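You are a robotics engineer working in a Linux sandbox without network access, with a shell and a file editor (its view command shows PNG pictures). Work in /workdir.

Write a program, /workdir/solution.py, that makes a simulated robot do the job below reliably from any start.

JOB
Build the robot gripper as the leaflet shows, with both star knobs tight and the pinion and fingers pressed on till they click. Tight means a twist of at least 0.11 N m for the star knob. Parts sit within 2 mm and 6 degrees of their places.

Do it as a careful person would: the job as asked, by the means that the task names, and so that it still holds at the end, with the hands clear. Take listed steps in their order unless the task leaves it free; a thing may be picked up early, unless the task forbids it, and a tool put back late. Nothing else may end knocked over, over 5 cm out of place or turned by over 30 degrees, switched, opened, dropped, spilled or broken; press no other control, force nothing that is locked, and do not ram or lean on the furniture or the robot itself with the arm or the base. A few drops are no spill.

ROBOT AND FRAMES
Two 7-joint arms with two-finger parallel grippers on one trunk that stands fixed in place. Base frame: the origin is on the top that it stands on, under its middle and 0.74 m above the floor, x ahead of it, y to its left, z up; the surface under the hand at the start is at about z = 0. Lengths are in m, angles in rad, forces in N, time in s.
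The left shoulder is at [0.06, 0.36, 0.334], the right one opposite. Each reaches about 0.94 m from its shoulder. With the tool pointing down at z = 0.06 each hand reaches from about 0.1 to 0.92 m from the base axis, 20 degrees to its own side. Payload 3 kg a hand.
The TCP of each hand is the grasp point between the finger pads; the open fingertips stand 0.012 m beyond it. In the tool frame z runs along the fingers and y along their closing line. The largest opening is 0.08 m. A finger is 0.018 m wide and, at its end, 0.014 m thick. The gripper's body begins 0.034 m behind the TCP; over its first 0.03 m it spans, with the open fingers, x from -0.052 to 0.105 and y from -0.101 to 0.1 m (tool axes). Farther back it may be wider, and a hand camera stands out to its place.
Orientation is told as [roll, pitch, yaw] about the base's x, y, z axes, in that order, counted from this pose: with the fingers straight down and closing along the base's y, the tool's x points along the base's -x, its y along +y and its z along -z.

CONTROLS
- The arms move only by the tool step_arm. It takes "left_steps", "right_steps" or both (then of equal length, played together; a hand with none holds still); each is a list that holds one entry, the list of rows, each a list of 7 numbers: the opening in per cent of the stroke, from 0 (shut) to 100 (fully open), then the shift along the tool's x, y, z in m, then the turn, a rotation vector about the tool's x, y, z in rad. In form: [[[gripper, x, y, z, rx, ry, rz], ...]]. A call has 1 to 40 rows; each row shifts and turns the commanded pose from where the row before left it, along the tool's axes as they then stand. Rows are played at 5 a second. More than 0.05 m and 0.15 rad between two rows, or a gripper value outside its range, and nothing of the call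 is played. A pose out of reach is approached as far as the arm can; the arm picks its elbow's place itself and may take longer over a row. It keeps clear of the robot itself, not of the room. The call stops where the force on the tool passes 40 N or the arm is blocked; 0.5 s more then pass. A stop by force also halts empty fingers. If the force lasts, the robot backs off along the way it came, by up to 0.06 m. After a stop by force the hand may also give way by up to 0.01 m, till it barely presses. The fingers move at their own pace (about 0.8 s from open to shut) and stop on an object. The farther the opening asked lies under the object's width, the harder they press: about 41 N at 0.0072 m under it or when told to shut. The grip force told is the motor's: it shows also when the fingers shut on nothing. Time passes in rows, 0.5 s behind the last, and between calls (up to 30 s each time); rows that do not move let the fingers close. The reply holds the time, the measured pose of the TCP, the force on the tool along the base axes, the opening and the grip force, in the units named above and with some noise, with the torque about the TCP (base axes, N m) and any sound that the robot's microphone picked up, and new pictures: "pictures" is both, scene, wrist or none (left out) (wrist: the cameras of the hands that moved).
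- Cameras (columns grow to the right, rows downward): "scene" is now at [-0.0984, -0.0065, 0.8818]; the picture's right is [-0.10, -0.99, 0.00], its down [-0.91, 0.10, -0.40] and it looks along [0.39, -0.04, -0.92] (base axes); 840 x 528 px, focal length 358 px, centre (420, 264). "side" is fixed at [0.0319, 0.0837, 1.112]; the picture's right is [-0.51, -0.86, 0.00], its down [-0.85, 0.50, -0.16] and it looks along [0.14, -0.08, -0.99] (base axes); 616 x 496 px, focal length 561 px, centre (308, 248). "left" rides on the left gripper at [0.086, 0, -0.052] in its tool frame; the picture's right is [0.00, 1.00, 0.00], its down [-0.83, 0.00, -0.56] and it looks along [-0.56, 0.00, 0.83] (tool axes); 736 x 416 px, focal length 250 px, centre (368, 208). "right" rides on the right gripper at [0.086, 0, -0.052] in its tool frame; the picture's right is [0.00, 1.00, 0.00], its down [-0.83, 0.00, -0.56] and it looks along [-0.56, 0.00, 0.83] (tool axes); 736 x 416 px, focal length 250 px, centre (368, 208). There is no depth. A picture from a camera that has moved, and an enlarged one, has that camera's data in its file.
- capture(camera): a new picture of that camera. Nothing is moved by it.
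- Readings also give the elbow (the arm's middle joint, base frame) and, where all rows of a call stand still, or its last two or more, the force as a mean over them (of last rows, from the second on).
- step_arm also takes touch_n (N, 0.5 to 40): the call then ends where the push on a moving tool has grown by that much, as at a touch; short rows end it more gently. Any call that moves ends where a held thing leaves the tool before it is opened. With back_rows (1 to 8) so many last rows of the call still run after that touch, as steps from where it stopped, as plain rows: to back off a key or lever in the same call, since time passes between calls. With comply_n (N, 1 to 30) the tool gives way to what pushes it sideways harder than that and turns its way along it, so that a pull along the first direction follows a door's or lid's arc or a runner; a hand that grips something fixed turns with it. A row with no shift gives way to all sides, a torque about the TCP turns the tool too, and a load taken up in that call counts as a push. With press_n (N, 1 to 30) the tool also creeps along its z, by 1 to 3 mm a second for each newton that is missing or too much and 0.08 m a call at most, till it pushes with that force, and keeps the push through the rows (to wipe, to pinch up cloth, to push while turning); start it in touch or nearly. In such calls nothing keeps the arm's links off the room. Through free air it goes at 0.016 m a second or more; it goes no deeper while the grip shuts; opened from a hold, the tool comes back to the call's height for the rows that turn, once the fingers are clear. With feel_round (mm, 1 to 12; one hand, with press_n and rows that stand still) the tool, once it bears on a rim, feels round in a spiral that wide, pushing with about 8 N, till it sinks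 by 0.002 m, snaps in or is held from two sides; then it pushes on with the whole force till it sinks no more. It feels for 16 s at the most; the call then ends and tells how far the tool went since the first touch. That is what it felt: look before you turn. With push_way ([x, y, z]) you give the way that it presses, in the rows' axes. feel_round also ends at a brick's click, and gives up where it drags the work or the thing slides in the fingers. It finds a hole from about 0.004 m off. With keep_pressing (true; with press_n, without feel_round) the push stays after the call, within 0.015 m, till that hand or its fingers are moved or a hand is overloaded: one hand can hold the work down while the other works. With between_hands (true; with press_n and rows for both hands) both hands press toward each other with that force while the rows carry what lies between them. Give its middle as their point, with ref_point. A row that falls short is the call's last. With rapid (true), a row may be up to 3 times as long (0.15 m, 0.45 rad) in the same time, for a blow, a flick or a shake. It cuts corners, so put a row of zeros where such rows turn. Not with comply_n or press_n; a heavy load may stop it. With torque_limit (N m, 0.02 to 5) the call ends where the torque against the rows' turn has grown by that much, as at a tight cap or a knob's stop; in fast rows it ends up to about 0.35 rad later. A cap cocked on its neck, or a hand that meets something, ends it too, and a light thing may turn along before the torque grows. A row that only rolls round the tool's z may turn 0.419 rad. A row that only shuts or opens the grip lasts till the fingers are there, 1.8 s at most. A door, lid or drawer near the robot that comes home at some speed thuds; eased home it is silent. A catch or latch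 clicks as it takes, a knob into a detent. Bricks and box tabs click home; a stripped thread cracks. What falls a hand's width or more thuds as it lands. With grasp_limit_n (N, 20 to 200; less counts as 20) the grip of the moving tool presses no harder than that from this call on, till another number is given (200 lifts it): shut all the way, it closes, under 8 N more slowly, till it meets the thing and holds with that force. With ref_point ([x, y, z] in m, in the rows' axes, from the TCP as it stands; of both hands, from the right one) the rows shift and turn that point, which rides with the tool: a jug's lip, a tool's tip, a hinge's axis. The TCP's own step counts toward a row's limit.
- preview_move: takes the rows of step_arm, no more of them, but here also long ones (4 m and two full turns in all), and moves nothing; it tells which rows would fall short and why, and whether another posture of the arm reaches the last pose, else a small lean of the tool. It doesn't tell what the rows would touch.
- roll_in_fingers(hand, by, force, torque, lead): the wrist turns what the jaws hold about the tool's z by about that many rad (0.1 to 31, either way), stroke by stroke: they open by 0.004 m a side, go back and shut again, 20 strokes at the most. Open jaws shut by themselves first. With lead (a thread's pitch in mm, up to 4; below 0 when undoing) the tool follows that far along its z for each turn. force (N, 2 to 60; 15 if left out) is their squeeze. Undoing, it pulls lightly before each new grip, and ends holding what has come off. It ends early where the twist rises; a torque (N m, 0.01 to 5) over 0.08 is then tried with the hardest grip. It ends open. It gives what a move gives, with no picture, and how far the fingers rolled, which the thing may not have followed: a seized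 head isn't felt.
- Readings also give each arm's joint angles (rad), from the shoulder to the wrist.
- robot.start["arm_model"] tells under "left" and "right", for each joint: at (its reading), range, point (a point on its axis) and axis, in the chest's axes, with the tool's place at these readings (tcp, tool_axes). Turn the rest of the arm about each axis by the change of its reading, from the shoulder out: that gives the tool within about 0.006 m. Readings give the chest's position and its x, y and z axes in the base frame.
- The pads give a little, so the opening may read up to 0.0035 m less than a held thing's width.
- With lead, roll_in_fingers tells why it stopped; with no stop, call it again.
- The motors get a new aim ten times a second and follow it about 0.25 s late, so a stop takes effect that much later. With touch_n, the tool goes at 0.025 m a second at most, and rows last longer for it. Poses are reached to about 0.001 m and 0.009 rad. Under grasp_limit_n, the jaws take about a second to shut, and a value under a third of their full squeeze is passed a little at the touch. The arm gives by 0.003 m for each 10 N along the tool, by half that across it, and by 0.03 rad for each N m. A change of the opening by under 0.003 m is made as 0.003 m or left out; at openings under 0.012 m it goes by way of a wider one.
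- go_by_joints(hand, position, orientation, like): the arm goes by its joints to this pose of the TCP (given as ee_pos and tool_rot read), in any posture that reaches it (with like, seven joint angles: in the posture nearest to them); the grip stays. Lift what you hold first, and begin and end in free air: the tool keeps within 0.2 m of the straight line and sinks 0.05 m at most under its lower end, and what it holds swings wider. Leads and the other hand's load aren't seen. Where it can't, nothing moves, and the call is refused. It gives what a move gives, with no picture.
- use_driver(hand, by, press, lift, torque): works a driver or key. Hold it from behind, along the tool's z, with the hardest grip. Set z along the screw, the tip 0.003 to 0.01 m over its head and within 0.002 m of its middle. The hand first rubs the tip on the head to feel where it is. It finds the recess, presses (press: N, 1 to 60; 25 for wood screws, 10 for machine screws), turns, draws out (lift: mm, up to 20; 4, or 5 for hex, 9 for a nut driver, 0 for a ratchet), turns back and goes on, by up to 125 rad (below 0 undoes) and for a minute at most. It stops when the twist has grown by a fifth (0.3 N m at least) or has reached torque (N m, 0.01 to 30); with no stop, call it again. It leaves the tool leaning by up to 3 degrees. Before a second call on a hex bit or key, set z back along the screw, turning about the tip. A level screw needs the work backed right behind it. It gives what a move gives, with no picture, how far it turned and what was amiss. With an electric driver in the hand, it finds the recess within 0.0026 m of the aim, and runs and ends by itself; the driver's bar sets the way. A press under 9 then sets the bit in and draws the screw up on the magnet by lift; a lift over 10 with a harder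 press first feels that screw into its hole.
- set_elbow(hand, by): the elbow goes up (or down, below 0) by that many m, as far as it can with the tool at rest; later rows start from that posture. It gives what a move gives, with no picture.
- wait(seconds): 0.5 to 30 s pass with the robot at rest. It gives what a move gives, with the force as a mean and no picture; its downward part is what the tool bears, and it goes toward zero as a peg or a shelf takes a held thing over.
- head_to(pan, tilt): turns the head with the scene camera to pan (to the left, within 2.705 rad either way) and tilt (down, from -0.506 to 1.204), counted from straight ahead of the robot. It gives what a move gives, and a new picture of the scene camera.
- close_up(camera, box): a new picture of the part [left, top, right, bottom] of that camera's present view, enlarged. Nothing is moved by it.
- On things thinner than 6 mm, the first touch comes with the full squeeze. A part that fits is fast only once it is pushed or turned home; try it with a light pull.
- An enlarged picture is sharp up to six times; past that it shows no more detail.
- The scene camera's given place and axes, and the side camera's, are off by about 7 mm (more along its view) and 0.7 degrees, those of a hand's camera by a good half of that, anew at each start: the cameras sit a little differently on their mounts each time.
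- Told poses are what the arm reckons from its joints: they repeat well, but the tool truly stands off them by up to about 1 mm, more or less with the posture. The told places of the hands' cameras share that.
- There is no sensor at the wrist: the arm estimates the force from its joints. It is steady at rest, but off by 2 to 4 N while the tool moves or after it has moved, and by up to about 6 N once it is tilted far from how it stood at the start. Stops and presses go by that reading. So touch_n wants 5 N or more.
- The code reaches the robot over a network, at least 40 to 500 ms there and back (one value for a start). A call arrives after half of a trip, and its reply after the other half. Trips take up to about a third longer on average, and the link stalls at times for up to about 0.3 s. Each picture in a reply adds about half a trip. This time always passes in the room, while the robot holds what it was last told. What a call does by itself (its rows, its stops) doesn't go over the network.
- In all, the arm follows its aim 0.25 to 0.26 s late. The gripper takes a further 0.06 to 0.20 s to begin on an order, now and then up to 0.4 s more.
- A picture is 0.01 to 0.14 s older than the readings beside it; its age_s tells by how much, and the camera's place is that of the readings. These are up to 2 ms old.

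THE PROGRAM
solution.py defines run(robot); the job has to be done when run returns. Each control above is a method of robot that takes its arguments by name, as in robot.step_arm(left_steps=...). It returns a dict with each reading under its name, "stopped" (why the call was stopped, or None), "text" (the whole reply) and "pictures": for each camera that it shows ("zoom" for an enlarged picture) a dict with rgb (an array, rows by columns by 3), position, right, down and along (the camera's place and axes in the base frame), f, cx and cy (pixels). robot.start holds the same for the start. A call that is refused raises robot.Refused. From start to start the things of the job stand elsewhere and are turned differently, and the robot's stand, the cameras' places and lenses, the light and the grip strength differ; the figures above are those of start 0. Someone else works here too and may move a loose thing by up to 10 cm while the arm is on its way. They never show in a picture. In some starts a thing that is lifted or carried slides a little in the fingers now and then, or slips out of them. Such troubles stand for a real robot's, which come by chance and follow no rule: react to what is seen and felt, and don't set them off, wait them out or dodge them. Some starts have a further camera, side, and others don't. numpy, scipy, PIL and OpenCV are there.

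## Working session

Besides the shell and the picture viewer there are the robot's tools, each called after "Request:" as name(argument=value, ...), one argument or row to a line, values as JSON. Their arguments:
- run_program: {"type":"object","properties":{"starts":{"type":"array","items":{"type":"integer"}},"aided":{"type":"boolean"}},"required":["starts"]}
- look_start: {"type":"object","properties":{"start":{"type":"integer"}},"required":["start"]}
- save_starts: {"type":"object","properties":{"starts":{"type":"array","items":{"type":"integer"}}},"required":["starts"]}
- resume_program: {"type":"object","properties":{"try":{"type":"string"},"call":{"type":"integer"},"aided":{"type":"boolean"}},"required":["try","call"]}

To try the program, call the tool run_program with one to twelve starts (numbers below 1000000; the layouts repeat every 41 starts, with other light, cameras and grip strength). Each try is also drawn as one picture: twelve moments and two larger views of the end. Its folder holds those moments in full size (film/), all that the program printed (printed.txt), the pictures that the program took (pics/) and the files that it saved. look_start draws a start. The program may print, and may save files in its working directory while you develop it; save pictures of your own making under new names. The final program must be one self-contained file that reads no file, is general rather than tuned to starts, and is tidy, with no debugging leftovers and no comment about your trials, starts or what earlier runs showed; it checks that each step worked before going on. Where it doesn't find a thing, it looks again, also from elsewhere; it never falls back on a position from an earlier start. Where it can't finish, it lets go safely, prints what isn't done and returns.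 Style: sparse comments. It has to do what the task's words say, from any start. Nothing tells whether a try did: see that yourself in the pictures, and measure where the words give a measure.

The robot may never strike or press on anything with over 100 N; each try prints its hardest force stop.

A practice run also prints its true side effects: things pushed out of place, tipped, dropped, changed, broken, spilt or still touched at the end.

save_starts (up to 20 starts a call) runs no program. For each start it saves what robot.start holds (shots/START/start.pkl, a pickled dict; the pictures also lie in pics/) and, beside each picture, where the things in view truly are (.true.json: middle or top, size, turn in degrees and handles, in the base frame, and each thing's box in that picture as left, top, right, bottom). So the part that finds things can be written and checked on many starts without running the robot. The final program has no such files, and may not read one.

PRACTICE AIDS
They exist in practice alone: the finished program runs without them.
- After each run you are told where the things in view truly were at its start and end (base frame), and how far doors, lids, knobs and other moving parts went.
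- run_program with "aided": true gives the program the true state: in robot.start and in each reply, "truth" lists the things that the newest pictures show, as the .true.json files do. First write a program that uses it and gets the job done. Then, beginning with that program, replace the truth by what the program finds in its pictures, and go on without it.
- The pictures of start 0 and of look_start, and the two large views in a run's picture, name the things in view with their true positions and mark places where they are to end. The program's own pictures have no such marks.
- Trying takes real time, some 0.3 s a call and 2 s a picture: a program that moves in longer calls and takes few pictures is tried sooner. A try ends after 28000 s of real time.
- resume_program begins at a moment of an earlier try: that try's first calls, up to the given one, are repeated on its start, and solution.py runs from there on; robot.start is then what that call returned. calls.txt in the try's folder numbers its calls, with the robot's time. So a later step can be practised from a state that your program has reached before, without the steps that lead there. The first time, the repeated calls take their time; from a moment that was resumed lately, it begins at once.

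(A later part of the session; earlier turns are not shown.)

```bash
cd /workdir && cat src/00_head.py src/30_kin.py src/35_balls.py src/40_space.py
```

```text
"""Builds the robot gripper kit. Part frames and models are in mm, everything else in m."""
import itertools
import math
from collections import namedtuple
from functools import partial

import cv2
import numpy as np
from scipy.sparse.csgraph import dijkstra
from scipy.spatial import ConvexHull
from scipy.spatial.distance import cdist
from scipy.spatial.transform import Rotation

MM = 0.001
PI = math.pi
X, Y, Z = np.eye(3)
UP = Z
DOWN = np.diag([-1.0, 1.0, -1.0])
HANDS = ("left", "right")


# ---------------------------------------------------------------- poses

def pose(p=(0, 0, 0), R=None):
    T = np.eye(4)
    T[:3, 3] = p
    if R is not None:
        T[:3, :3] = R
    return T


def turn(v):
    return cv2.Rodrigues(np.array(v, float))[0]


def rotvec(R):
    return Rotation.from_matrix(R).as_rotvec()


def rz(a):
    return turn((0, 0, a))


def at(x=0.0, y=0.0, z=0.0, yaw=0.0):
    return pose(np.array([x, y, z]) * MM, rz(yaw))


def inv(T):
    return pose(-T[:3, :3].T @ T[:3, 3], T[:3, :3].T)


def put(T, P):
    return np.asarray(P) @ T[:3, :3].T + T[:3, 3]


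def nudge(T, d):
    """Shifts and turns T along its own axes."""
    return T @ pose(d[:3], turn(d[3:]))


def offset(A, B):
    """The nudge that takes A to B."""
    D = inv(A) @ B
    return np.r_[D[:3, 3], rotvec(D[:3, :3])]


def lifted(T, h):
    return pose(UP * h) @ T


def heading(T):
    return math.atan2(T[1, 0], T[0, 0])


def wrap(a, period=2 * PI):
    return (a + period / 2) % period - period / 2


def unit(v):
    return v / np.maximum(np.linalg.norm(v, axis=-1, keepdims=True), 1e-12)


def dist(a, b=0.0):
    return float(np.linalg.norm(np.asarray(a) - b))


# ---------------------------------------------------------------- the arms

DH = [(0, 0.334, 0), (0, 0, -PI / 2), (0, 0.316, PI / 2), (0.0825, 0, PI / 2),
      (-0.0825, 0.384, -PI / 2), (0, 0, PI / 2), (0.088, 0, PI / 2)]
FLANGE = {"left": at(z=207.2, yaw=-3 * PI / 4), "right": at(z=207.2, yaw=3 * PI / 4)}
FOOT = {"left": np.array([0.06, 0.36, 0.0]), "right": np.array([0.06, -0.36, 0.0])}
SIGN = {"left": np.array([-1, 1, -1, -1, -1, -1, -1]), "right": np.array([1, 1, 1, -1, 1, -1, 1])}
ZERO = {"left": np.array([0, 0, 0, 0, 0, PI, -PI / 4]), "right": np.array([0, 0, 0, 0, 0, PI, PI / 4])}
LOW = np.array([-2.862, -1.728, -2.862, -3.037, -2.862, 0.018, -2.862])
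HIGH = np.array([2.862, 1.728, 2.862, -0.105, 2.862, 3.717, 2.862])


def joint_frame(k, q):
    a, d, alpha = DH[k]
    c, s, ca, sa = np.cos(q), np.sin(q), math.cos(alpha), math.sin(alpha)
    T = np.zeros(np.shape(q) + (4, 4))
    T[..., 0, 0], T[..., 0, 1], T[..., 0, 3] = c, -s, a
    T[..., 1, 0], T[..., 1, 1], T[..., 1, 2], T[..., 1, 3] = s * ca, c * ca, -sa, -sa * d
    T[..., 2, 0], T[..., 2, 1], T[..., 2, 2], T[..., 2, 3] = s * sa, c * sa, ca, ca * d
    T[..., 3, 3] = 1
    return T


def chain(hand, Q):
    """The frames of links 1 to 7 and of the tool, for postures Q."""
    frames = [pose(FOOT[hand])]
    for k in range(7):
        frames.append(frames[-1] @ joint_frame(k, np.asarray(Q)[..., k]))
    return frames[1:] + [frames[-1] @ FLANGE[hand]]


def postures(hand, T, q7=np.linspace(-2.8, 2.8, 113), margin=0.03):
    """All postures that reach the tool pose T, one family member for each angle of the last joint."""
    T6 = T @ inv(FLANGE[hand]) @ np.linalg.inv(joint_frame(6, q7))
    w = T6[:, :3, 3] - FOOT[hand] - [0, 0, DH[0][1]]
    upper, fore = math.hypot(0.316, 0.0825), math.hypot(0.384, 0.0825)
    with np.errstate(invalid="ignore"):
        q4 = np.arccos((upper ** 2 + fore ** 2 - (w ** 2).sum(1)) / (2 * upper * fore))
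        q4 -= PI + math.atan2(0.0825, 0.316) + math.atan2(0.0825, 0.384)
        # The shoulder as seen from links 5 and 6.
        sx = 0.0825 - 0.0825 * np.cos(q4) - 0.316 * np.sin(q4)
        sz = -0.384 - 0.316 * np.cos(q4) + 0.0825 * np.sin(q4)
        v = -np.einsum("nji,nj->ni", T6[:, :3, :3], w)
        q5 = np.arcsin(v[:, 2] / sx)
    found = []
    for a5 in (q5, wrap(PI - q5)):
        q6 = (np.arctan2(sz, sx * np.cos(a5)) - np.arctan2(v[:, 1], v[:, 0]) + 1) % (2 * PI) - 1
        R3 = (T6[:, :3, :3] @ np.swapaxes(joint_frame(3, q4) @ joint_frame(4, a5) @ joint_frame(5, q6), 1, 2)[:, :3, :3])
        for s in (1, -1):
            q1 = np.arctan2(s * R3[:, 1, 2], s * R3[:, 0, 2])
            q3 = np.arctan2(s * R3[:, 2, 1], -s * R3[:, 2, 0])
            found.append(np.c_[q1, s * np.arccos(np.clip(R3[:, 2, 2], -1, 1)), q3, q4, a5, q6, q7])
    Q = np.vstack(found)
    return Q[((Q > LOW + margin) & (Q < HIGH - margin)).all(1)]


def apart(hand, a, b):
    """How far the joints stand apart in two postures, at the most."""
    return np.linalg.norm((np.array(chain(hand, a)) - chain(hand, b))[:, :3, 3], axis=1).max()


def nearest(hand, T, q):
    """The posture for T that is most like q, in a list that is empty if there is none."""
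    family = postures(hand, T)
    return list(family[np.argsort(np.linalg.norm(family - q, axis=1))[:1]])



def beads(n, a, b, r):
    return [(*p, r) for p in np.linspace(a, b, n)]


LINKS = [np.array(b) * MM for b in (
    beads(3, (0, 0, -170), (0, 0, -60), 58) + beads(2, (0, 0, 0), (0, -70, 0), 61),
    beads(2, (0, 0, 0), (0, 0, 70), 61) + beads(3, (0, -60, 0), (0, -170, 0), 59),
    beads(2, (0, 0, -100), (30, 20, -50), 60) + beads(2, (82, 0, 0), (82, 55, 0), 58),
    beads(2, (0, 0, 0), (0, 0, 55), 58) + beads(2, (-55, 50, 20), (-82, 100, 0), 60),
    beads(2, (0, 0, -225), (0, 35, -185), 57) + beads(4, (0, 72, -145), (0, 92, -50), 38)
    + beads(2, (0, 25, 0), (0, 75, 0), 56),
    beads(2, (0, 0, 5), (44, 8, 8), 53) + beads(2, (88, -12, 0), (88, 36, 0), 48),
    [(0, 0, 75, 48), (42, 42, 82, 32), (-42, -42, 82, 32)])]
LINK_BALLS = {"right": LINKS,
              "left": [b * ([1, 1, -1, 1] if k % 2 else [1, -1, 1, 1]) for k, b in enumerate(LINKS)]}
PALM_BALLS = np.array(beads(11, (0, -84, -52), (0, 84, -52), 19) + beads(8, (0, -80, -76), (0, 80, -76), 24)
                      + beads(6, (0, -74, -98), (0, 74, -98), 29)
                      + beads(2, (-41, 0, -55), (-41, 0, -74), 19) + [(92, 0, -70, 23), (62, 0, -92, 22), (38, 0, -104, 22)]) * MM
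JAW_BALLS = np.array([(x, y, 8, 4) for x in (-5.3, 0, 5.3) for y in (3.8, 10.2)]
                     + [(-2.5, 7.5, 0, 7.5), (2.5, 7.5, 0, 7.5), (0, 15, -11, 9.5), (0, 19, -25, 11)]) * MM
BASE_BALLS = np.array([(0, 0, 20, 72), (0, 0, 85, 62), (-55, 0, 50, 80), (-100, 35, 20, 60), (-100, -35, 20, 60)]) * MM


def carried(T, balls):
    """Balls (x, y, z, r) that ride with the frames T, in the base frame."""
    P = balls[:, :3] @ np.swapaxes(T[..., :3, :3], -1, -2) + T[..., None, :3, 3]
    return np.concatenate([P, np.broadcast_to(balls[:, 3:], P.shape[:-1] + (1,))], -1)


def hand_balls(opening):
    jaw = JAW_BALLS + [0, opening / 2, 0, 0]
    return np.vstack([PALM_BALLS, jaw, jaw * [1, -1, 1, 1]])


def arm_balls(hand, Q, tool):
    return [carried(F, b) for F, b in zip(chain(hand, Q), LINK_BALLS[hand] + [tool])]


# ---------------------------------------------------------------- keeping clear

def box(T, x0, x1, y0, y1, z0, z1):
    """A box in the frame T, as its own frame and half its size."""
    low, high = np.array([x0, y0, z0]) * MM, np.array([x1, y1, z1]) * MM
    return T @ pose((low + high) / 2), (high - low) / 2


def filling(boxes):
    """Balls that cover these boxes."""
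    balls = []
    for T, half in boxes:
        r = max(half.min(), 5 * MM)
        axes = [np.linspace(-1, 1, math.ceil(1.5 * max(h - r, 0) / r) + 1) * max(h - r, 0) for h in half]
        balls += [(*put(T, p), 1.2 * r) for p in itertools.product(*axes)]
    return np.array(balls).reshape(-1, 4)


def clearance(boxes, P):
    """The distance from the points P to the nearest box."""
    return np.min([np.linalg.norm(np.maximum(np.abs(put(inv(T), P)) - half, 0), axis=-1) for T, half in boxes], 0)


def ball_gap(A, B):
    d = (A[..., :3] ** 2).sum(-1)[..., None] + (B[..., :3] ** 2).sum(-1)[..., None, :]
    d -= 2 * A[..., :3] @ np.swapaxes(B[..., :3], -1, -2)
    return (np.sqrt(np.maximum(d, 0)) - A[..., 3:] - B[..., None, :, 3]).min((-1, -2))


def strain(hand, Q):
    """How awkward the postures Q are."""
    slack = np.minimum(Q - LOW, HIGH - Q)
    return (0.25 * Q[..., 2] ** 2 + 0.2 * Q[..., 4] ** 2 + 0.1 * Q[..., 0] ** 2 + 0.01 * Q[..., 6] ** 2
            + (np.maximum(0.35 - slack, 0) ** 2).sum(-1) * 8 + np.maximum(Q[..., 3] + 0.9, 0) ** 2 * 6)


def tightness(room):
    return 2 * max(1 - room / 0.015, 0) ** 2


class Space:
    """The room around one arm whose tool fills the given balls."""

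    def __init__(self, hand, tool, boxes, balls):
        self.hand, self.tool, self.balls = hand, tool, balls
        frames = np.array([inv(T) for T, _ in boxes])
        self.axes, self.origin = frames[:, :3, :3].reshape(-1, 3), frames[:, :3, 3].ravel()
        self.half = np.concatenate([half for _, half in boxes])
        self.base = carried(pose(FOOT[hand]), BASE_BALLS)

    def gap(self, B):
        q = (np.abs(B[..., :3] @ self.axes.T + self.origin) - self.half).reshape(B.shape[:-1] + (-1, 3))
        gap = (np.sqrt((np.maximum(q, 0) ** 2).sum(-1).min(-1)) - B[..., 3]).min(-1)
        floor = (B[..., 2] - B[..., 3]).min(-1) + 0.5 * MM
        return np.where(floor < 0, floor, np.minimum(gap, ball_gap(B, self.balls)))

    def tool_room(self, poses):
        B = carried(np.asarray(poses), self.tool)
        return np.minimum(self.gap(B), ball_gap(B, self.base) - 10 * MM)

    def arm_room(self, Q):
        links = arm_balls(self.hand, Q, self.tool)
        wrist = np.concatenate(links[4:], -2)
        column = np.concatenate([np.broadcast_to(self.base, Q.shape[:-1] + self.base.shape), links[0], links[1]], -2)
        own = np.minimum(ball_gap(wrist, column) - 10 * MM, ball_gap(links[7], links[4][..., :5, :]))
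        return np.minimum(own, self.gap(np.concatenate(links[1:7], -2) + [0, 0, 0, 10 * MM]))

    def room(self, Q):
        return np.minimum(self.arm_room(Q), self.tool_room(chain(self.hand, Q)[7]))

    def stance(self, poses):
        """The cost and first posture of the best way to pass through these tool poses, or None."""
        families = [postures(self.hand, T, margin=0.05) for T in poses]
        if not all(len(f) for f in families):
            return None
        order = np.argsort(strain(self.hand, families[-1]))
        for some in (order[:12], order[12::3]):
            steps = [families[-1][some]]
            cost = np.zeros(len(some))
            for family in families[-2::-1]:
                d = np.linalg.norm(steps[-1][:, None] - family, axis=2)
                cost += np.where(d.min(1) < 0.8, 0, np.inf)
                steps.append(family[d.argmin(1)])
            Q = np.array(steps)
            if len(some):
                room = self.arm_room(Q).min(0)
                cost += strain(self.hand, Q).max(0) + np.where(room > 0, np.maximum(1 - room / 0.03, 0) ** 2, np.inf)
                if cost.min() < np.inf:
                    return float(cost.min()), Q[-1, cost.argmin()]
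        return None

    def lane(self, T, back):
        """The cost and first posture of a straight move that ends at T and begins that far back, or None."""
        path = [pose(back * k) @ T for k in np.linspace(1, 0, 6)]
        room = self.tool_room(path).min()
        stance = room > MM and self.stance([path[0], path[-1]])
        return (stance[0] + tightness(room), stance[1]) if stance else None

    def hubs(self, ends):
        """Postures to pass by: spread over the table with the tool down, and around both ends."""
        rng = np.random.default_rng(0)
        folds = [(-0.75, -2.75), (-0.3, -2.5), (0.1, -2.3), (-0.45, -2.15), (0.15, -1.8), (-0.9, -2.4)]
        nodes = [(q1, q2, 0, q4, 0, q2 - q4, q7) for q1 in np.arange(-2, 2.1, 0.5) for q2, q4 in folds
                 for q7 in (ends[0][6], ends[1][6], (ends[0][6] + ends[1][6]) / 2)]
        for q in ends:
            T = chain(self.hand, q)[7]
            for shift in [(0, 0, 0.05), (0, 0, 0.12), (0, 0, 0.22), (0.1, 0, 0.05), (-0.1, 0, 0.1), (0.15, 0, 0.15)]:
                nodes += nearest(self.hand, pose(shift) @ T, q)
            nodes += list(q + rng.normal(0, 0.25, (25, 7)))
        Q = np.clip(nodes, LOW + 0.05, HIGH - 0.05)
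        return Q[(self.room(Q) > 0.02) & (chain(self.hand, Q)[7][:, 2, 3] > 0.1)]

    def route(self, q0, q1):
        """Postures to go by from q0 to q1 with room to spare, or None."""
        room = np.minimum(self.room(np.array([q0, q1])) - MM, 0.015)

        def passable(a, b):
            Q = np.linspace(a, b, 3 + int(np.abs(a - b) @ [30, 30, 25, 25, 15, 12, 8]))
            near = [np.linalg.norm(Q - q, axis=1) for q in (q0, q1)]
            need = np.minimum(0.015, np.minimum(room[0] + 0.03 * near[0], room[1] + 0.03 * near[1]))
            height = chain(self.hand, Q)[7][:, 2, 3]
            return (height.min() > min(height[0], height[-1], 0.1) - 0.02
                    and all((self.room(Q[k::4]) > need[k::4]).all() for k in (2, 0, 1, 3) if k < len(Q)))

        if passable(q0, q1):
            return [q1]
        nodes = np.vstack([q0, q1, self.hubs((q0, q1))])
        places = chain(self.hand, nodes)[7][:, :3, 3]
        cost = 0.3 + cdist(nodes * [1, 1, 1, 1, 0.6, 0.6, 0.3], nodes * [1, 1, 1, 1, 0.6, 0.6, 0.3]) + 2 * cdist(places, places)
        cost[0, 1] = cost[1, 0] = np.inf
        known = set()
        for _ in range(700):
            before = dijkstra(cost, indices=1, return_predecessors=True)[1]
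            if before[0] < 0:
                break
            path = [0]
            while path[-1] != 1:
                path.append(before[path[-1]])
            for a, b in zip(path, path[1:]):
                if (a, b) not in known and not passable(nodes[a], nodes[b]):
                    cost[a, b] = cost[b, a] = np.inf
                    break
                known.add((a, b))
            else:
                return list(nodes[path[1:]])
        return None
```

```bash
cd /workdir && cat src/50_arm.py src/60_rig.py
```

```text
# ---------------------------------------------------------------- driving an arm

class Trouble(Exception):
    """A step did not go as it should."""


class Lost(Trouble):
    """A part is not where it should be; it was last near that place."""

    def __init__(self, message, kind, place):
        super().__init__(message)
        self.kind, self.place = kind, place


class Link:
    """The robot and its latest readings."""

    def __init__(self, robot):
        self.robot, self.now, self.clicks = robot, robot.start, 0

    def call(self, control, **arguments):
        try:
            reply = getattr(self.robot, control)(**arguments)
        except self.robot.Refused as refusal:
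            note("REFUSED", control, str(refusal))  #DEV
            raise Trouble(f"{control} was refused ({refusal})") from None
        if "left_ee_pos" in reply:
            self.now = reply
        heard = [line for line in reply["text"].splitlines() if line.startswith("heard")]
        self.clicks += any("snap" in line or "click" in line for line in heard)
        trace(control, arguments, reply)  #DEV
        return reply

    def zoom(self, camera, corner, size):
        return self.call("close_up", camera=camera, box=[*corner.tolist(), *(corner + size).tolist()])["pictures"]["zoom"]


class Arm:
    def __init__(self, link, hand):
        self.link, self.hand = link, hand
        self.opening, self.mount, self.calibrated = self.width, np.zeros(6), False
        self.load, self.hold, self.grip, self.gripped, self.aim = None, None, None, 0.0, self.T
        picture = link.now["pictures"].get(hand) or link.call("capture", camera=hand)["pictures"][hand]
        self.lens = View(picture)
        self.camera = inv(self.T) @ self.lens.told

    def read(self, name):
        return np.array(self.link.now[f"{self.hand}_{name}"], float)

    @property
    def T(self):
        return pose(self.read("ee_pos"), Rotation.from_euler("xyz", self.read("tool_rot")).as_matrix() @ DOWN)

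    @property
    def q(self):
        return SIGN[self.hand] * self.read("joint angles") + ZERO[self.hand]

    @property
    def width(self):
        return float(self.read("grip_width"))

    def mind_load(self, reply):
        if self.load and self.opening == 0 and ("left the tool" in (reply["stopped"] or "") or self.width < self.gripped / 2):
            kind, self.load = self.load.kind, None
            raise Lost(f"the {kind} slipped out of the {self.hand} hand", kind, self.T[:3, 3] * [1, 1, 0])
        return reply

    def play(self, poses, **options):
        """Plays one row for each of these poses, and keeps track of the commanded pose."""
        for k in range(0, len(poses), 40):
            path = [self.aim] + poses[k:k + 40]
            rows = [[min(self.opening / 0.08, 1) * 100, *offset(a, b).tolist()] for a, b in zip(path, path[1:])]
            reply = self.link.call("step_arm", **{f"{self.hand}_steps": [rows]}, **options)
            self.aim = self.T if reply["stopped"] or "press_n" in options else path[-1]
            note("   rows", len(rows), "miss", np.round(offset(path[-1], self.T) * 1000, 1), "F", self.read("contact_force"), "w", self.width)  #DEV
            if self.mind_load(reply)["stopped"]:
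                break
        return reply

    def line(self, A, B, pace):
        d = offset(A, B)
        n = max(1, math.ceil(max(dist(d[:3]) / pace, dist(d[3:]) / min(5 * pace, 0.14))))
        return [nudge(A, d * k / n) for k in range(1, n + 1)]

    def glide(self, T, pace=0.025, **options):
        """A straight move, at that pace in m a row."""
        return self.play(self.line(self.aim, T, pace), **options)

    def settle(self, T, pace=0.015, **options):
        """A straight move whose last row is large enough to get past the arm's dead band."""
        near = nudge(lifted(T, 1.5 * MM), (0, 0, 0, 0, 0, 0.012))
        return self.play(self.line(self.aim, near, pace) + [near, T], **options)

    def jaws(self, opening):
        self.opening = opening = min(opening, 0.08)
        for _ in range(4):
            if abs(self.width - opening) < 3 * MM:
                return
            self.play([self.aim] * 2)
        raise Trouble(f"the {self.hand} jaws don't open")

    def shut(self, width):
        """Shuts the jaws, and tells whether they hold something of that width."""
        self.opening, before = 0.0, 1.0
        for _ in range(3):
            self.play([self.aim] * 2)
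            if self.width < width + 2.5 * MM or self.width > before - MM:
                break
            before = self.width
        self.gripped = self.width
        return -3.6 * MM < self.width - width < 2.5 * MM

    def rise(self, height):
        self.aim = self.T
        self.glide(lifted(self.aim, height))

    def swing(self, q):
        T = chain(self.hand, q)[7]
        reply = self.link.call("go_by_joints", hand=self.hand, position=T[:3, 3].tolist(),
                               orientation=Rotation.from_matrix(T[:3, :3] @ DOWN).as_euler("xyz").tolist(),
                               like=((q - ZERO[self.hand]) * SIGN[self.hand]).tolist())
        self.aim = self.T if reply["stopped"] else T
        note("   swing", self.hand, np.round(q, 2), "miss", np.round(np.abs(self.q - q).max(), 3), np.round(dist(self.T[:3, 3], T[:3, 3]) * 1000, 1), reply["stopped"] or "")  #DEV
        return self.mind_load(reply)

    def screens(self):
        """The jaws and what they hold."""
        jaws = [(JAW, self.T @ pose(R=rz(a)) @ pose((0, self.width / 2, 0))) for a in (0, PI)]
        return jaws + ([(self.load.shape, self.T @ self.hold)] if self.load else [])

    def wide(self):
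        return View(self.link.call("capture", camera=self.hand)["pictures"][self.hand], self.mount, self.T, self.screens())

    def look(self, points, margin=0.004, screens=()):
        """An enlarged picture of these points."""
        lens = self.lens
        lens.told = self.T @ self.camera
        lens.remount(self.mount)
        uv = np.clip(lens.project(points), 0, lens.size)
        extent = uv.max(0) - uv.min(0) + 2 * margin * lens.scale(np.mean(points, 0))
        size = np.round(lens.size * np.clip((extent / lens.size).max(), 1 / 6, 1)).astype(int)
        corner = np.clip((uv.max(0) + uv.min(0) - size) / 2, 0, lens.size - size).astype(int)
        return View(self.link.zoom(self.hand, corner, size), self.mount, self.T, self.screens() + list(screens))


# ---------------------------------------------------------------- the table and the two arms

PARKED = {hand: np.array([0.7 * s, -0.45, 0, -2.35, 0, 1.4, -0.8 * s]) for hand, s in zip(HANDS, (1, -1))}
MAST = ([box(at(yaw=k * PI / 4), -49, 49, -20, 20, 0, 60) for k in range(4)]
        + [box(at(), -34, 34, -34, 34, 60, 84), box(at(), -110, 75, -25, 25, 84, 107),
           box(pose((0, 0, 0.104), turn((0, -0.11, 0))), -40, 16, -22, 22, 0, 900), box(at(), -200, -20, -70, 70, 780, 1000)])
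FENCES = [box(at(), 735, 1200, -1500, 1500, 0, 1200), box(at(), -600, 800, 790, 1200, 0, 1200)]


class Thing:
    """A part of the kit. Its source is the wide picture that showed it, till it has been seen from close by."""

    def __init__(self, kind, T, merit=1.0, source=None):
        self.kind, self.shape, self.T, self.merit, self.source = kind, SHAPES[kind], T, merit, source
        self.members = [(kind, np.eye(4))]

    def boxes(self, T=None):
        T = self.T if T is None else T
        return [box(T @ seat, *b) for kind, seat in self.members for b in BULK[kind]]

    def points(self, T=None):
        corners = list(itertools.product(*zip(self.shape.low, self.shape.high)))
        return put(self.T if T is None else T, corners)

    @property
    def middle(self):
        return put(self.T, self.shape.middle)

    @property
    def upright(self):
        return self.T[2, 2] > 0.98

    @property
    def spin(self):
        """How far to look for its heading."""
        return 0 if self.kind == "spacer" and self.upright else 0.06

    def set_member(self, n, kind, seat):
        self.members[n:n + 1] = [(kind, seat)]
        self.shape = merged([(SHAPES[k], S) for k, S in self.members])

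    def drop_member(self):
        self.members.pop()
        self.set_member(0, *self.members[0])


class Clutter:
    kind = "clutter"

    def __init__(self, T, size, source=None):
        self.T, self.size, self.source = T, np.array(size), source

    def boxes(self):
        return [(lifted(self.T, self.size[2] / 2), self.size / 2)]


class Rig:
    def __init__(self, robot):
        self.link = Link(robot)
        self.arms = [Arm(self.link, hand) for hand in HANDS]
        self.things, self.bulky, self.clutter = [], [], []

    def other(self, arm):
        return self.arms[arm is self.arms[0]]

    def everything(self, skip=()):
        return [t for t in self.things + self.bulky + self.clutter if t not in skip]

    def space(self, arm, opening, skip=(), beside=None, load=np.zeros((0, 4))):
        """The room for an arm with that opening and load, beside the other arm's balls (parked, if not given)."""
        other = self.other(arm).hand
        beside = arm_balls(other, PARKED[other], hand_balls(0.08)) if beside is None else beside
        balls = np.vstack(beside + [carried(pose(FOOT[other]), BASE_BALLS)]) + [0, 0, 0, 8 * MM]
        boxes = MAST + FENCES + [b for t in self.everything(skip) for b in t.boxes()]
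        return Space(arm.hand, np.vstack([hand_balls(min(opening, 0.08)), load]), boxes, balls)

    def travel(self, arm, q):
        other = self.other(arm)
        load = filling(arm.load.boxes(arm.hold) if arm.load else [])
        route = self.space(arm, arm.width, (), arm_balls(other.hand, other.q, hand_balls(other.width)), load).route(arm.q, q)
        if route is None:
            raise Trouble(f"the {arm.hand} arm finds no free way")
        for via in route:
            pieces = math.ceil((np.abs(via - arm.q) / [1.0, 1.0, 1.2, 1.2, 1.6, 1.6, 6]).max())
            for step in np.linspace(arm.q, via, pieces + 1)[1:]:
                if arm.swing(step)["stopped"]:
                    raise Trouble(f"the {arm.hand} arm was stopped on its way")
                if apart(arm.hand, arm.q, step) > 0.08:
                    raise Trouble(f"the {arm.hand} arm took another posture")

    def park(self, arm):
        if dist(arm.q, PARKED[arm.hand]) > 0.2:
            self.travel(arm, PARKED[arm.hand])

    def engage(self, arm, q):
        self.park(self.other(arm))
        self.travel(arm, q)

    def effort(self, arm, q):
        """The cost of bringing an arm to that posture."""
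        other = self.other(arm)
        return 0.12 * dist(arm.q, q) + 0.3 * (dist(other.q, PARKED[other.hand]) > 0.2)

    def viewpoints(self, arm, P, height, yaws=np.arange(12) * PI / 6):
        """(cost, posture, heading) for upright poses of the hand from which its camera sees P."""
        space, found = self.space(arm, arm.width), []
        for yaw in yaws:
            T = pose(P + UP * height, rz(yaw) @ DOWN) @ pose((0.35 * height - 0.07, 0, 0))
            stance = space.tool_room(T) > 0.02 and space.stance([T])
            if stance:
                found.append((*stance, yaw))
        return found
```

```bash
cd /workdir && cat src/65_scout.py src/70_handling.py
```

```text
# ---------------------------------------------------------------- looking for things

CELLS = np.array(list(itertools.product(np.arange(-0.04, 0.66, 0.02), np.arange(-0.9, 0.62, 0.02), [0.01])))
SURE = 0.33


def overlap(a, b, margin):
    return clearance(b.boxes(), a.boxes()[0][0][:3, 3]) < margin


class Scout(Rig):
    def __init__(self, robot):
        super().__init__(robot)
        self.tone, self.decoys, self.body = None, [], None

    def head_view(self, pan=0.0):
        return View(self.link.call("head_to", pan=pan, tilt=1.2)["pictures"]["scene"])

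    def survey(self):
        """Clears the view, then finds the kit and all that stands around it."""
        self.things, self.bulky, self.clutter = [], [], [Clutter(at(600), (0.44, 2.4, 0.29))]
        for arm in self.arms:
            arm.glide(pose((-0.04, 0, max(0.36 - arm.T[2, 3], 0))) @ arm.T)
        for arm in self.arms:
            self.park(arm)
        views = {"scene": self.head_view(), **{arm.hand: arm.wide() for arm in self.arms}}
        self.tone, self.clutter = table_tone(views["scene"]), []
        masks = {view: colours(view, self.tone) for view in views.values()}
        seen = [(score, thing, view) for view in masks for score, thing in bulky_things(view, masks[view])]
        for score, thing, view in sorted(seen, key=lambda s: -s[0]):
            if all(dist(thing.T[:2, 3], t.T[:2, 3]) > (0.4 if t.kind == thing.kind else 0.15) for t in self.bulky):
                thing.refit(view, masks[view])
                self.bulky.append(thing)
                note("bulky", thing.kind, view.tool is None, round(score, 2), thing.T[:2, 3], round(math.degrees(heading(thing.T))))  #DEV
        cells = CELLS
        for camera, view in views.items():
            cells = self.scan(camera, view, cells, SHAPES)
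        for view in masks:
            self.map_clutter(view, masks[view])

    def map_clutter(self, view, masks):
        known = self.everything()
        for patch, P in islands(view, ~masks["wood"], masks["wood"], 100 * MM ** 2, 0.02, 0.6):
            outline = view.ground(cv2.findNonZero(patch)[:, 0], 0.008)[:, :2]
            middle, size, angle = cv2.minAreaRect(outline.astype(np.float32))
            steep = dist(P[:2], view.eye[:2]) < 1.2 * view.eye[2]
            if steep and max(size) < 0.17 and min(size) > 0.008 and masks["odd"][patch > 0].mean() > 0.3:
                thing = Clutter(pose((*middle, 0), rz(math.radians(angle))), (*size, min(0.8 * min(size), 0.06)), view)
                if not any(overlap(thing, t, 0.005 if t.source is view else 0.02) for t in known):
                    self.clutter.append(thing)

    def scan(self, camera, view, cells, kinds):
        """Looks closely at those cells of the table that a wide picture shows, and gives back the others."""
        masks = colours(view, self.tone)
        px = float(view.scale(view.ground(view.size / 2)))
        table = masks["wood"].astype(np.uint8)
        for patch, _ in islands(view, ~masks["wood"], masks["wood"], 0, 0.02, 0.5):
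            table |= cv2.dilate(patch, disc(2))
        self.record(view, view, [k for k in kinds if SHAPES[k].radius * px > 22])
        uv = view.project(cells)
        facing = unit(view.eye - cells)
        todo = view.shows(uv, 6) & (sample(table, uv) > 0) & (facing[:, 2] > 0.62) & (facing @ view.T[:3, 2] < -0.3)
        done = np.zeros(len(cells), bool)
        size = np.round(view.size * np.clip(0.75 * MM * px, 1 / 6, 0.6)).astype(int)
        corners = np.array(list(itertools.product(*(np.linspace(0, n, 25).astype(int) for n in view.size - size))))
        rim = np.minimum(0.025 * px, size / 8)
        inside = (np.abs(uv - (corners + size / 2)[:, None]) < size / 2 - rim).all(2)
        while (inside @ (todo & ~done).astype(int)).max() > min(25, len(cells) // 20):
            best = (inside @ (todo & ~done).astype(int)).argmax()
            picture = self.link.zoom(camera, corners[best], size)
            self.record(View(picture, offset(view.told, view.T), view.tool, view.screens), view, kinds)
            done |= inside[best] & todo
        return cells[~done]

    def record(self, view, source, kinds):
        masks = colours(view, self.tone)
        if self.body in self.things:
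            view.screens = view.screens + [(self.body.shape, self.body.T)]
        for kind in kinds:
            rivals = self.loose(kind)
            shape = self.body.shape if kind == "body" and self.body and len(self.body.members) > 1 else None
            for merit, T in spot(view, masks, kind, shape):
                if kind in ("pinion", "knob") and T[2, 2] < -0.98:
                    T = T @ pose(R=turn((PI, 0, 0)))
                T = grounded(SHAPES[kind], T, RESTS[kind][0][2, 3])
                thing = Thing(kind, T, merit - 0.15 * (kind == "spacer" and T[2, 2] < 0.9), source)
                twins = [t for t in rivals if dist(t.middle, thing.middle) < 0.02 + thing.shape.radius / 2][:1]
                rivals = [t for t in rivals if t not in twins]
                twins += [t for t in self.things if t.kind != kind and (overlap(thing, t, 0.004) or overlap(t, thing, 0.004))]
                refuted = any(k == kind and dist(P, thing.middle) < 0.02 for k, P in self.decoys)
                beaten = any(t.merit + 0.15 * (t.kind == kind and t.source is not source) > thing.merit for t in twins)
                if thing.merit > SURE and not refuted and not beaten:
                    note("  seen", kind, round(thing.merit, 2), thing.middle, "up", T[2, :3], round(math.degrees(heading(T))))  #DEV
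                    self.things = [t for t in self.things if t not in twins] + [thing]
                    self.clutter = [c for c in self.clutter if not (c.source and overlap(c, thing, 0.005))]

    def loose(self, kind):
        return [t for t in self.things if t.kind == kind]

    def hover(self, P, height, count):
        """Yields an arm each time that its camera is over P, seeing it from another side."""
        options = [(c + self.effort(a, q) + 2 * (not a.calibrated), a, q, yaw)
                   for a in self.arms for c, q, yaw in self.viewpoints(a, P, height)]
        for _ in range(count):
            if options:
                _, arm, q, yaw = min(options, key=lambda o: o[0])
                options = [o for o in options if abs(wrap(o[3] - yaw)) > 1.8]
                self.engage(arm, q)
                if not arm.load:
                    arm.jaws(0.08)
                yield arm

    def lookouts(self, near):
        """Yields (camera, wide picture, cells to scan) from one place after another, beginning near that place."""
        def around(P):
            return CELLS[np.linalg.norm(CELLS - P, axis=1) < 0.2]

        for arm in self.hover(near, 0.24, 2) if near is not None else ():
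            yield arm.hand, arm.wide(), around(near)
        for arm in self.arms:
            self.park(arm)
        for pan in (0.9, -0.9) if near is None else ():
            yield "scene", self.head_view(pan), around(np.zeros(3))
        yield "scene", self.head_view(), CELLS
        for arm in self.arms:
            yield arm.hand, arm.wide(), CELLS
        places = [(0.12, 0.12), (0.12, -0.12), (0.4, 0.2), (0.4, -0.2), (0.3, -0.6), (0.3, 0.5), (0.1, -0.65)]
        for P in [t.middle * [1, 1, 0] for t in [self.body] if t] + [np.array([*p, 0]) for p in places]:
            for arm in self.hover(P, 0.24, 2):
                yield arm.hand, arm.wide(), around(P)

    def search(self, kind, near=None):
        """Looks about until it sees a part of that kind that it didn't know of."""
        before = len(self.loose(kind))
        say("search", kind, near)  #DEV
        for camera, view, cells in self.lookouts(near):
            self.scan(camera, view, cells, [kind])
            if len(self.loose(kind)) > before:
                return
        raise Trouble(f"no {kind} is to be seen")

    def identify(self, arm, thing):
        """Measures a thing from close by, and gives the picture."""
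        view = arm.look(thing.points(), 0.028 if thing.source else 0.012)
        masks = colours(view, self.tone)
        fits = []
        for yaw in (0, PI) if thing.source and thing.upright and thing.kind in ("body", "servo") else (0,):
            T, quality = slide(view, thing.shape, thing.T @ at(yaw=yaw), 0.012 if thing.source else 0.006, thing.spin)
            fits.append((quality * (1.1 if thing.upright else 1), T))
        if max(f[0] for f in fits) < 0.33 or thing is not self.body:
            fits += spot(view, masks, thing.kind, thing.shape if len(thing.members) > 1 else None)
        others = [t.middle for t in self.loose(thing.kind) if t is not thing]
        merit, T = max((f for f in fits if all(dist(put(f[1], thing.shape.middle), P) > 0.015 for P in others)),
                       key=lambda f: f[0], default=(0, T))
        snap("see_" + thing.kind, view, [(thing.shape, T)])  #DEV
        note("identify", thing.kind, arm.hand, [round(f[0], 2) for f in fits], mm(put(T, thing.shape.middle) - thing.middle), "up", T[2, :3], "z", mm(T[2, 3]))  #DEV
        if merit < (0.2 if thing is self.body else 0.27):
            self.things.remove(thing)
            if thing.merit < 0.5:
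                self.decoys.append((thing.kind, thing.middle))
            raise Lost(f"the {thing.kind} isn't where it was", thing.kind, thing.middle * [1, 1, 0] if thing.merit > 0.5 else None)
        self.correct(thing.source, (put(T, thing.shape.middle) - thing.middle) * [1, 1, 0])
        thing.T, thing.merit, thing.source = T, 1.0, None
        return view

    def correct(self, source, error):
        """What one picture showed is off by about the same amount all over."""
        if source and dist(error) < source.slack:
            source.slack = 0.012
            for thing in self.everything():
                if thing.source is source:
                    thing.T = pose(error) @ thing.T

    def glance(self, arm, clutter=False):
        """Measures the leaflet or carton next to a hand anew and, if asked, maps what else lies there."""
        near = [t for t in self.bulky if clearance(t.boxes(), arm.T[:3, 3] - UP * 0.02) < 0.14]
        if arm.calibrated and (near or clutter):
            view = arm.wide()
            masks = colours(view, self.tone)
            for thing in near:
                thing.refit(view, masks)
            if clutter:
                self.map_clutter(view, masks)

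    def calibrate(self, arm):
        """Finds how the hand's camera sits, from four views of the body."""
        if arm.calibrated:
            return
        body, views = self.body, []
        arm.jaws(0.08)
        sets = list(itertools.combinations(self.viewpoints(arm, body.middle, 0.11), 4))
        if not sets:
            raise Trouble(f"the {arm.hand} hand can't get over the body")
        best = min(sets, key=lambda s: sum(o[0] for o in s) + 2 * abs(sum(np.exp(1j * o[2]) for o in s)))
        for _, q, _ in sorted(best, key=lambda o: o[1][6], reverse=bool(arm.q[6] > 0)):
            self.engage(arm, q)
            views.append(arm.look(body.points(), 0.012) if views else self.identify(arm, body))
        result = hand_eye(views, body.shape, lifted(body.T, -body.T[2, 3]))
        if result is None:
            raise Trouble("the views of the body don't agree")
        (arm.mount, body.T), arm.calibrated = result, True


# ---------------------------------------------------------------- taking parts up and setting them down

RISE = 0.07
HOME = np.array([0.33, 0.0, 0.0])
Grip = namedtuple("Grip", "T width cost put rest", defaults=(0.0, np.eye(4), np.eye(4)))
Pick = namedtuple("Pick", "cost arm thing T grip back q")

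# The point, closing line and width for turning a part over or moving it aside.
PINCHES = {"body": [((x, 0, 35), Y, 56) for x in (0, 25, -25)],
           "servo": [((0, 0, 24), Y, 20), ((0, 0, 27), X, 54)],
           "pinion": [((0, 0, 4), rz(PI / 16) @ Y, 26.2)],
           "rack": [((0, 0, 9), X, 72), ((30, 0, 31), X, 9), ((30, 0, 31), Y, 7), ((0, 1.6, 9), Y, 13.4), ((-28, 1.6, 9), Y, 13.4)],
           "spacer": [((0, 0, 13.5), Y, 12)],
           "cover": [((x, 0, 10), Y, 56) for x in (0, 25, -25, 50, -50)],
           "knob": [((0, 0, 8.6), X, 21), ((0, 0, 8.6), Y, 18.4)],
           "finger": [((0, 0, 42), Y, 14), ((0, 0, 42), X, 8), ((0, 19, 8), Z, 16), ((0, 9.2, 8), Y, 34.5)],
           "tip": [((0, 0, 14), X, 14.7), ((0, 0, 14), Y, 20.6)]}
LEANS = list(itertools.product((0, 15, -15, 25, -25, 35, -35, 45, -45, 55, -55, 65, -65), (0, 7, -7, 14, -14), [0]))
FLIPS = list(itertools.product(range(-55, 56, 4), [0], (0, 6, 12)))


def pad_height(T, width):
    """How high the jaws' lowest corner is over the table."""
    return T[2, 3] + 12.3 * MM * T[2, 2] - 9.3 * MM * abs(T[2, 0]) - (width / 2 + 0.02) * abs(T[2, 1])


def regrips(kind, T):
    """Grips by which a part that lies as in T can be set down the same way up, or more upright."""
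    shape, up, found = SHAPES[kind], T[2, :3], []
    bulk = [box(at(), *b) for b in BULK[kind]]
    for (point, axis, width), rest in itertools.product(PINCHES[kind], RESTS[kind][kind == "cover":]):
        goal = rest[2, :3]
        plain = up @ goal > 0.98
        if max(abs(axis @ up), abs(axis @ goal)) > 0.3 or not (plain or goal[2] > up[2] + 0.5) or up @ goal < -0.5:
            continue
        rest = pose(-put(rest, shape.middle) * [1, 1, 0]) @ rest
        for (tilt, roll, short), y in itertools.product(np.radians(LEANS if plain else FLIPS), (axis, -axis)):
            z = -turn(y * tilt) @ unit(up - y * (y @ up))
            G = pose(np.array(point) * MM, turn(np.cross(y, up) * roll) @ np.c_[np.cross(y, z), y, z])
            leaning = grounded(shape, rest @ pose(R=turn(y * short * np.sign(np.cross(up, goal) @ y))))
            for S in (T, leaning):
                G[:3, 3] += unit(S[2, :3] - y * (y @ S[2, :3])) * max(1.5 * MM - pad_height(S @ G, width * MM), 0)
            palms = carried(np.array([T @ G, leaning @ G, G]), PALM_BALLS)
            room = (palms[:2, :, 2] - PALM_BALLS[:, 3]).min()
            # Each pad has to meet the part well inside its own edges.
            pads = put(G, [(0, s * (width / 2 - 1) * MM, z * MM) for s in (1, -1) for z in (0, 5, 10)])
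            if (room > 2 * MM and (clearance(bulk, palms[2, :, :3]) > PALM_BALLS[:, 3] + MM).all()
                    and clearance(bulk, pads).reshape(2, 3).min(1).max() < 3 * MM):
                cost = abs(tilt) * plain + 15 * abs(roll) + 6 * short + max(1 - room / 0.01, 0)
                found.append(Grip(G, width * MM, cost + abs(point[0]) / 100 + abs(axis @ X) * 0.3, leaning, rest))
    return found


class Handler(Scout):
    def picks(self, thing, T, choices, enough=8):
        """Some ways to take the thing from the pose T by these (cost, arm, grip), the best first."""
        spins, spaces, options, found = SPINS.get(thing.kind, 1) if abs(T[2, 2]) > 0.98 else 1, {}, [], []
        T = lifted(T, max(-put(T, thing.shape.corners)[:, 2].min(), 0))
        for (cost, arm, grip), spin in itertools.product(choices, range(spins)):
            S = T @ at(yaw=2 * PI * spin / spins)
            G = lifted(S @ grip.T, max(MM - pad_height(S @ grip.T, grip.width), 0))
            spaces.setdefault((arm, grip.width), []).append((cost + grip.cost, S, G, grip))
        for (arm, width), group in spaces.items():
            space = self.space(arm, width + 12 * MM, [thing])
            rooms = space.tool_room([G for _, _, G, _ in group])
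            options += [(cost + tightness(room), arm, space, *rest) for room, (cost, *rest) in zip(rooms, group) if room > MM]
        for _, arm, space, S, G, grip in sorted(options, key=lambda o: o[0])[:40 * enough]:
            if sum(pick.arm is arm for pick in found) < enough:
                for cost, back, q in itertools.islice(self.ways_out(arm, space, thing, S, G), 1):
                    cost += min(c for c, a, g in choices if a is arm and g is grip) + grip.cost + self.effort(arm, q)
                    found.append(Pick(cost, arm, thing, S, grip._replace(T=inv(S) @ G), back, q))
        return sorted(found, key=lambda p: p.cost)

    def ways_out(self, arm, space, thing, T, G):
        """Yields (cost, way, posture) for straight ways up from a grip, from whose end the thing is in view."""
        if not len(postures(arm.hand, G)):
            return
        load = filling(thing.boxes(T))
        for slant in (0, 0.6, -0.6, 1.05, -1.05):
            back = turn(G[:3, 1] * slant) @ UP * (RISE + 0.025 * abs(slant))
            x, y, z = put(inv(pose(back) @ G @ arm.camera), put(T, thing.shape.middle))
            if abs(x) < z and abs(y) < 0.65 * z and space.gap(carried(pose(back), load)) > 0:
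                lane = space.lane(G, back)
                if lane:
                    yield lane[0] + abs(slant), back, lane[1]

    def crowding(self, thing, places):
        """What it costs to have the thing at these (x, y, heading), among the other things."""
        long = thing.kind in ("body", "cover")
        ways = np.c_[np.cos(places[:, 2]), np.sin(places[:, 2]), 0 * places[:, 2]]
        spine = (places * [1, 1, 0] + UP * 0.01)[:, None] + ways[:, None] * np.linspace(-0.05, 0.05, 5)[:, None] * long
        cost = np.zeros(len(places))
        for other in self.everything([thing]):
            gap = clearance(other.boxes(), spine).min(1) - (0.032 if long else thing.shape.radius)
            reach = 0.11 if other.kind in ("body", "finger", "leaflet", "carton") else 0.06
            cost += np.where(gap > 0.012, 2 * np.maximum(1 - gap / reach, 0) ** 2, np.inf)
        return cost

    def free_places(self, thing):
        """(cost, frame) for some free places on the table."""
        places = np.array(list(itertools.product(np.arange(0.2, 0.47, 0.02), np.arange(-0.4, 0.41, 0.02),
                                                 np.arange(12) * PI / 6)))
        away = np.linalg.norm(places[:, :2] - HOME[:2], axis=1)
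        if thing.kind == "body":
            cost = 60 * away ** 2 + 0.6 * np.cos(places[:, 2]) ** 2
        else:
            cost = 4 * away ** 2 + np.linalg.norm(places[:, :2] - thing.middle[:2], axis=1)
        cost += self.crowding(thing, places)
        found = []
        while len(found) < 72 and cost.min() < np.inf:
            x, y, yaw = places[cost.argmin()]
            found.append((cost.min(), pose((x, y, 0), rz(yaw))))
            cost[(np.abs(places - (x, y, yaw)) < (0.07, 0.07, 0.1)).all(1)] = np.inf
        return found

    def berths(self, arm, thing, grip, places):
        """(cost, frame, posture) for those places at which a thing in that grip can be set down."""
        space = self.space(arm, grip.width + 12 * MM, [thing])
        lanes = [(cost, F, space.lane(self.landing(F, grip, grip.T), UP * RISE)) for cost, F in places]
        return [(cost + lane[0], F, lane[1]) for cost, F, lane in lanes if lane]

    @staticmethod
    def landing(frame, grip, G):
        T = frame @ grip.put @ G
        return lifted(T, max(MM - pad_height(T, grip.width), 0))

    def plan_shift(self, thing, prospect):
        """The best (pick, frame, posture) to move a thing to a pose whose prospect is not None."""
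        grips, places, options, plans, prospects = regrips(thing.kind, thing.T), self.free_places(thing), [], [], {}
        for arm, rises in itertools.product(self.arms, (True, False)):
            choices = [(0, arm, grip) for grip in grips if (grip.rest[2, 2] > thing.T[2, 2] + 0.3) == rises]
            for pick in self.picks(thing, thing.T, choices)[:4 if rises else 2]:
                options += [(pick.cost + cost + 0.12 * dist(pick.q, q) + 3 * (1 - pick.grip.rest[2, 2]), pick, F, q)
                            for cost, F, q in self.berths(arm, thing, pick.grip, places)]
        for cost, pick, F, q in sorted(options, key=lambda o: o[0]):
            key = (F @ pick.grip.rest).tobytes()
            if key not in prospects:
                prospects[key] = prospect(F @ pick.grip.rest)
            if prospects[key] is not None:
                plans.append((cost + prospects[key], pick, F, q))
            if len(plans) > 4 or len(prospects) > 40:
                break
        note("  shift", thing.kind, len(grips), len(options), len(prospects), [round(p[0], 1) for p in plans])  #DEV
        return min(plans, key=lambda p: p[0])[1:] if plans else None

    def shift(self, thing, prospect):
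        """Turns or moves a thing, and tells whether it found a way to try."""
        plan = self.plan_shift(thing, prospect)
        if plan and self.take(plan[0]):
            self.put_down(plan[0].arm, plan[0].grip, *plan[1:])
        return bool(plan)

    def take(self, pick):
        """Goes over a thing and takes it, unless a close look shows that the pick doesn't suit it."""
        arm, thing = pick.arm, pick.thing
        self.calibrate(arm)
        arm.jaws(pick.grip.width + 12 * MM)
        self.engage(arm, pick.q)
        steep = self.identify(arm, thing)
        self.glance(arm)
        for again in self.picks(thing, thing.T, [(0, arm, pick.grip)], 16) if thing.T[2, :3] @ pick.T[2, :3] > 0.98 else ():
            way = offset(arm.T, pose(again.back) @ again.T @ again.grip.T)
            if dist(way[:3]) < 0.04 and dist(way[3:]) < 0.6 and apart(arm.hand, again.q, arm.q) < 0.2:
                thing.T = again.T
                self.grasp(again, steep)
                return True
        return False

    def grasp(self, pick, steep):
        arm, thing, grip = pick.arm, pick.thing, pick.grip
        goal = thing.T @ grip.T
        top = pose(0.85 * pick.back) @ goal
        arm.play(arm.line(arm.aim, top, 0.02) + arm.line(top, goal, 0.005), touch_n=12)
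        if dist(arm.T[:3, 3], goal[:3, 3]) > 3 * MM:
            raise Trouble(f"something is in the way next to the {thing.kind}")
        low = arm.look(thing.points(), 0.004)
        thing.T, _ = triangulate(steep, low, thing.shape, thing.T, thing.spin)
        snap("low_" + thing.kind, low, [(thing.shape, thing.T)])  #DEV
        aside = ((thing.T @ grip.T)[:3, 3] - arm.T[:3, 3]) * [1, 1, 0]
        if dist(aside) > 1.5 * MM:
            arm.glide(pose(aside) @ arm.aim, 0.005)
        if not arm.shut(grip.width):
            raise Trouble(f"the jaws didn't get hold of the {thing.kind}")
        view = arm.look(thing.points(), 0.004)
        T, quality = slide(view, thing.shape, thing.T, 0.0025, thing.spin, sink=0)
        snap("shut_" + thing.kind, view, [(thing.shape, T)])  #DEV
        note("  shut", thing.kind, arm.width, round(quality, 2), mm(offset(thing.T, T)), "hold", mm(offset(inv(grip.T), inv(arm.T) @ T)))  #DEV
        if thing.kind == "cover" and T[2, 3] > 6 * MM:
            self.clutter.append(Clutter(lifted(T, -T[2, 3]), (0.072, 0.072, 0.012)))
        self.things.remove(thing)
        arm.load, arm.hold, arm.grip = thing, inv(arm.T) @ (T if quality > 0.15 else thing.T), grip
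        arm.glide(pose(pick.back) @ arm.aim)

    def has_slid(self, arm):
        """Whether a picture shows the held part elsewhere in the jaws than it was."""
        shape = merged([(arm.load.shape, arm.hold)])
        view = arm.look(arm.load.points(arm.T @ arm.hold), 0.006)
        view.screens.pop()
        _, still = refine([view], shape, arm.T, np.full(6, 1e-6))
        T, moved = locate(view, shape, arm.T, (0.003, 0, 0.006, 0, 0.12, 0), (0.003, 0.0005, 0.006, 0.003, 0.12, 0.01))
        before, after = (view.project(put(S, shape.P)) for S in (arm.T, T))
        slip = np.linalg.norm(after - before, axis=1).mean() / view.scale(put(T, shape.middle))
        snap("held_" + arm.load.kind, view, [(shape, T)])  #DEV
        note("  held", arm.load.kind, round(still, 2), round(moved, 2), mm(slip), mm(offset(arm.T, T)), "w", arm.width)  #DEV
        return moved > still + 0.05 and slip > 0.6 * MM

    def let_go(self, arm, spare):
        width, arm.load, arm.aim = arm.grip.width, None, arm.T
        arm.jaws(width + spare)

    def put_down(self, arm, grip, frame, q):
        thing = arm.load
        self.engage(arm, q)
        goal = self.landing(frame, grip, inv(arm.hold))
        top, near = lifted(goal, RISE - 0.01), lifted(goal, 8 * MM)
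        if not arm.play(arm.line(arm.aim, top, 0.02) + arm.line(top, near, 0.005), touch_n=10)["stopped"]:
            arm.glide(lifted(goal, -2 * MM), 0.001, touch_n=6)
        note("  put", thing.kind, mm(offset(goal, arm.T)), "height", mm(arm.T[2, 3] - goal[2, 3]), arm.read("contact_force"))  #DEV
        if arm.T[2, 3] - goal[2, 3] > 0.012:
            self.clutter.append(Clutter(frame, (0.04, 0.04, 0.03)))
            raise Trouble(f"something is in the way under the {thing.kind}")
        thing.T = frame @ grip.rest
        self.things.append(thing)
        self.let_go(arm, 12 * MM)
        arm.rise(RISE)

    def put_aside(self, arm):
        """Sets what an arm holds on a free place."""
        arm.load.T = arm.T @ arm.hold
        berths = self.berths(arm, arm.load, arm.grip, self.free_places(arm.load))
        if not berths:
            raise Trouble(f"there is no free place for the {arm.load.kind}")
        _, frame, q = min(berths, key=lambda b: b[0] + self.effort(arm, b[2]))
        self.put_down(arm, arm.grip, frame, q)
```

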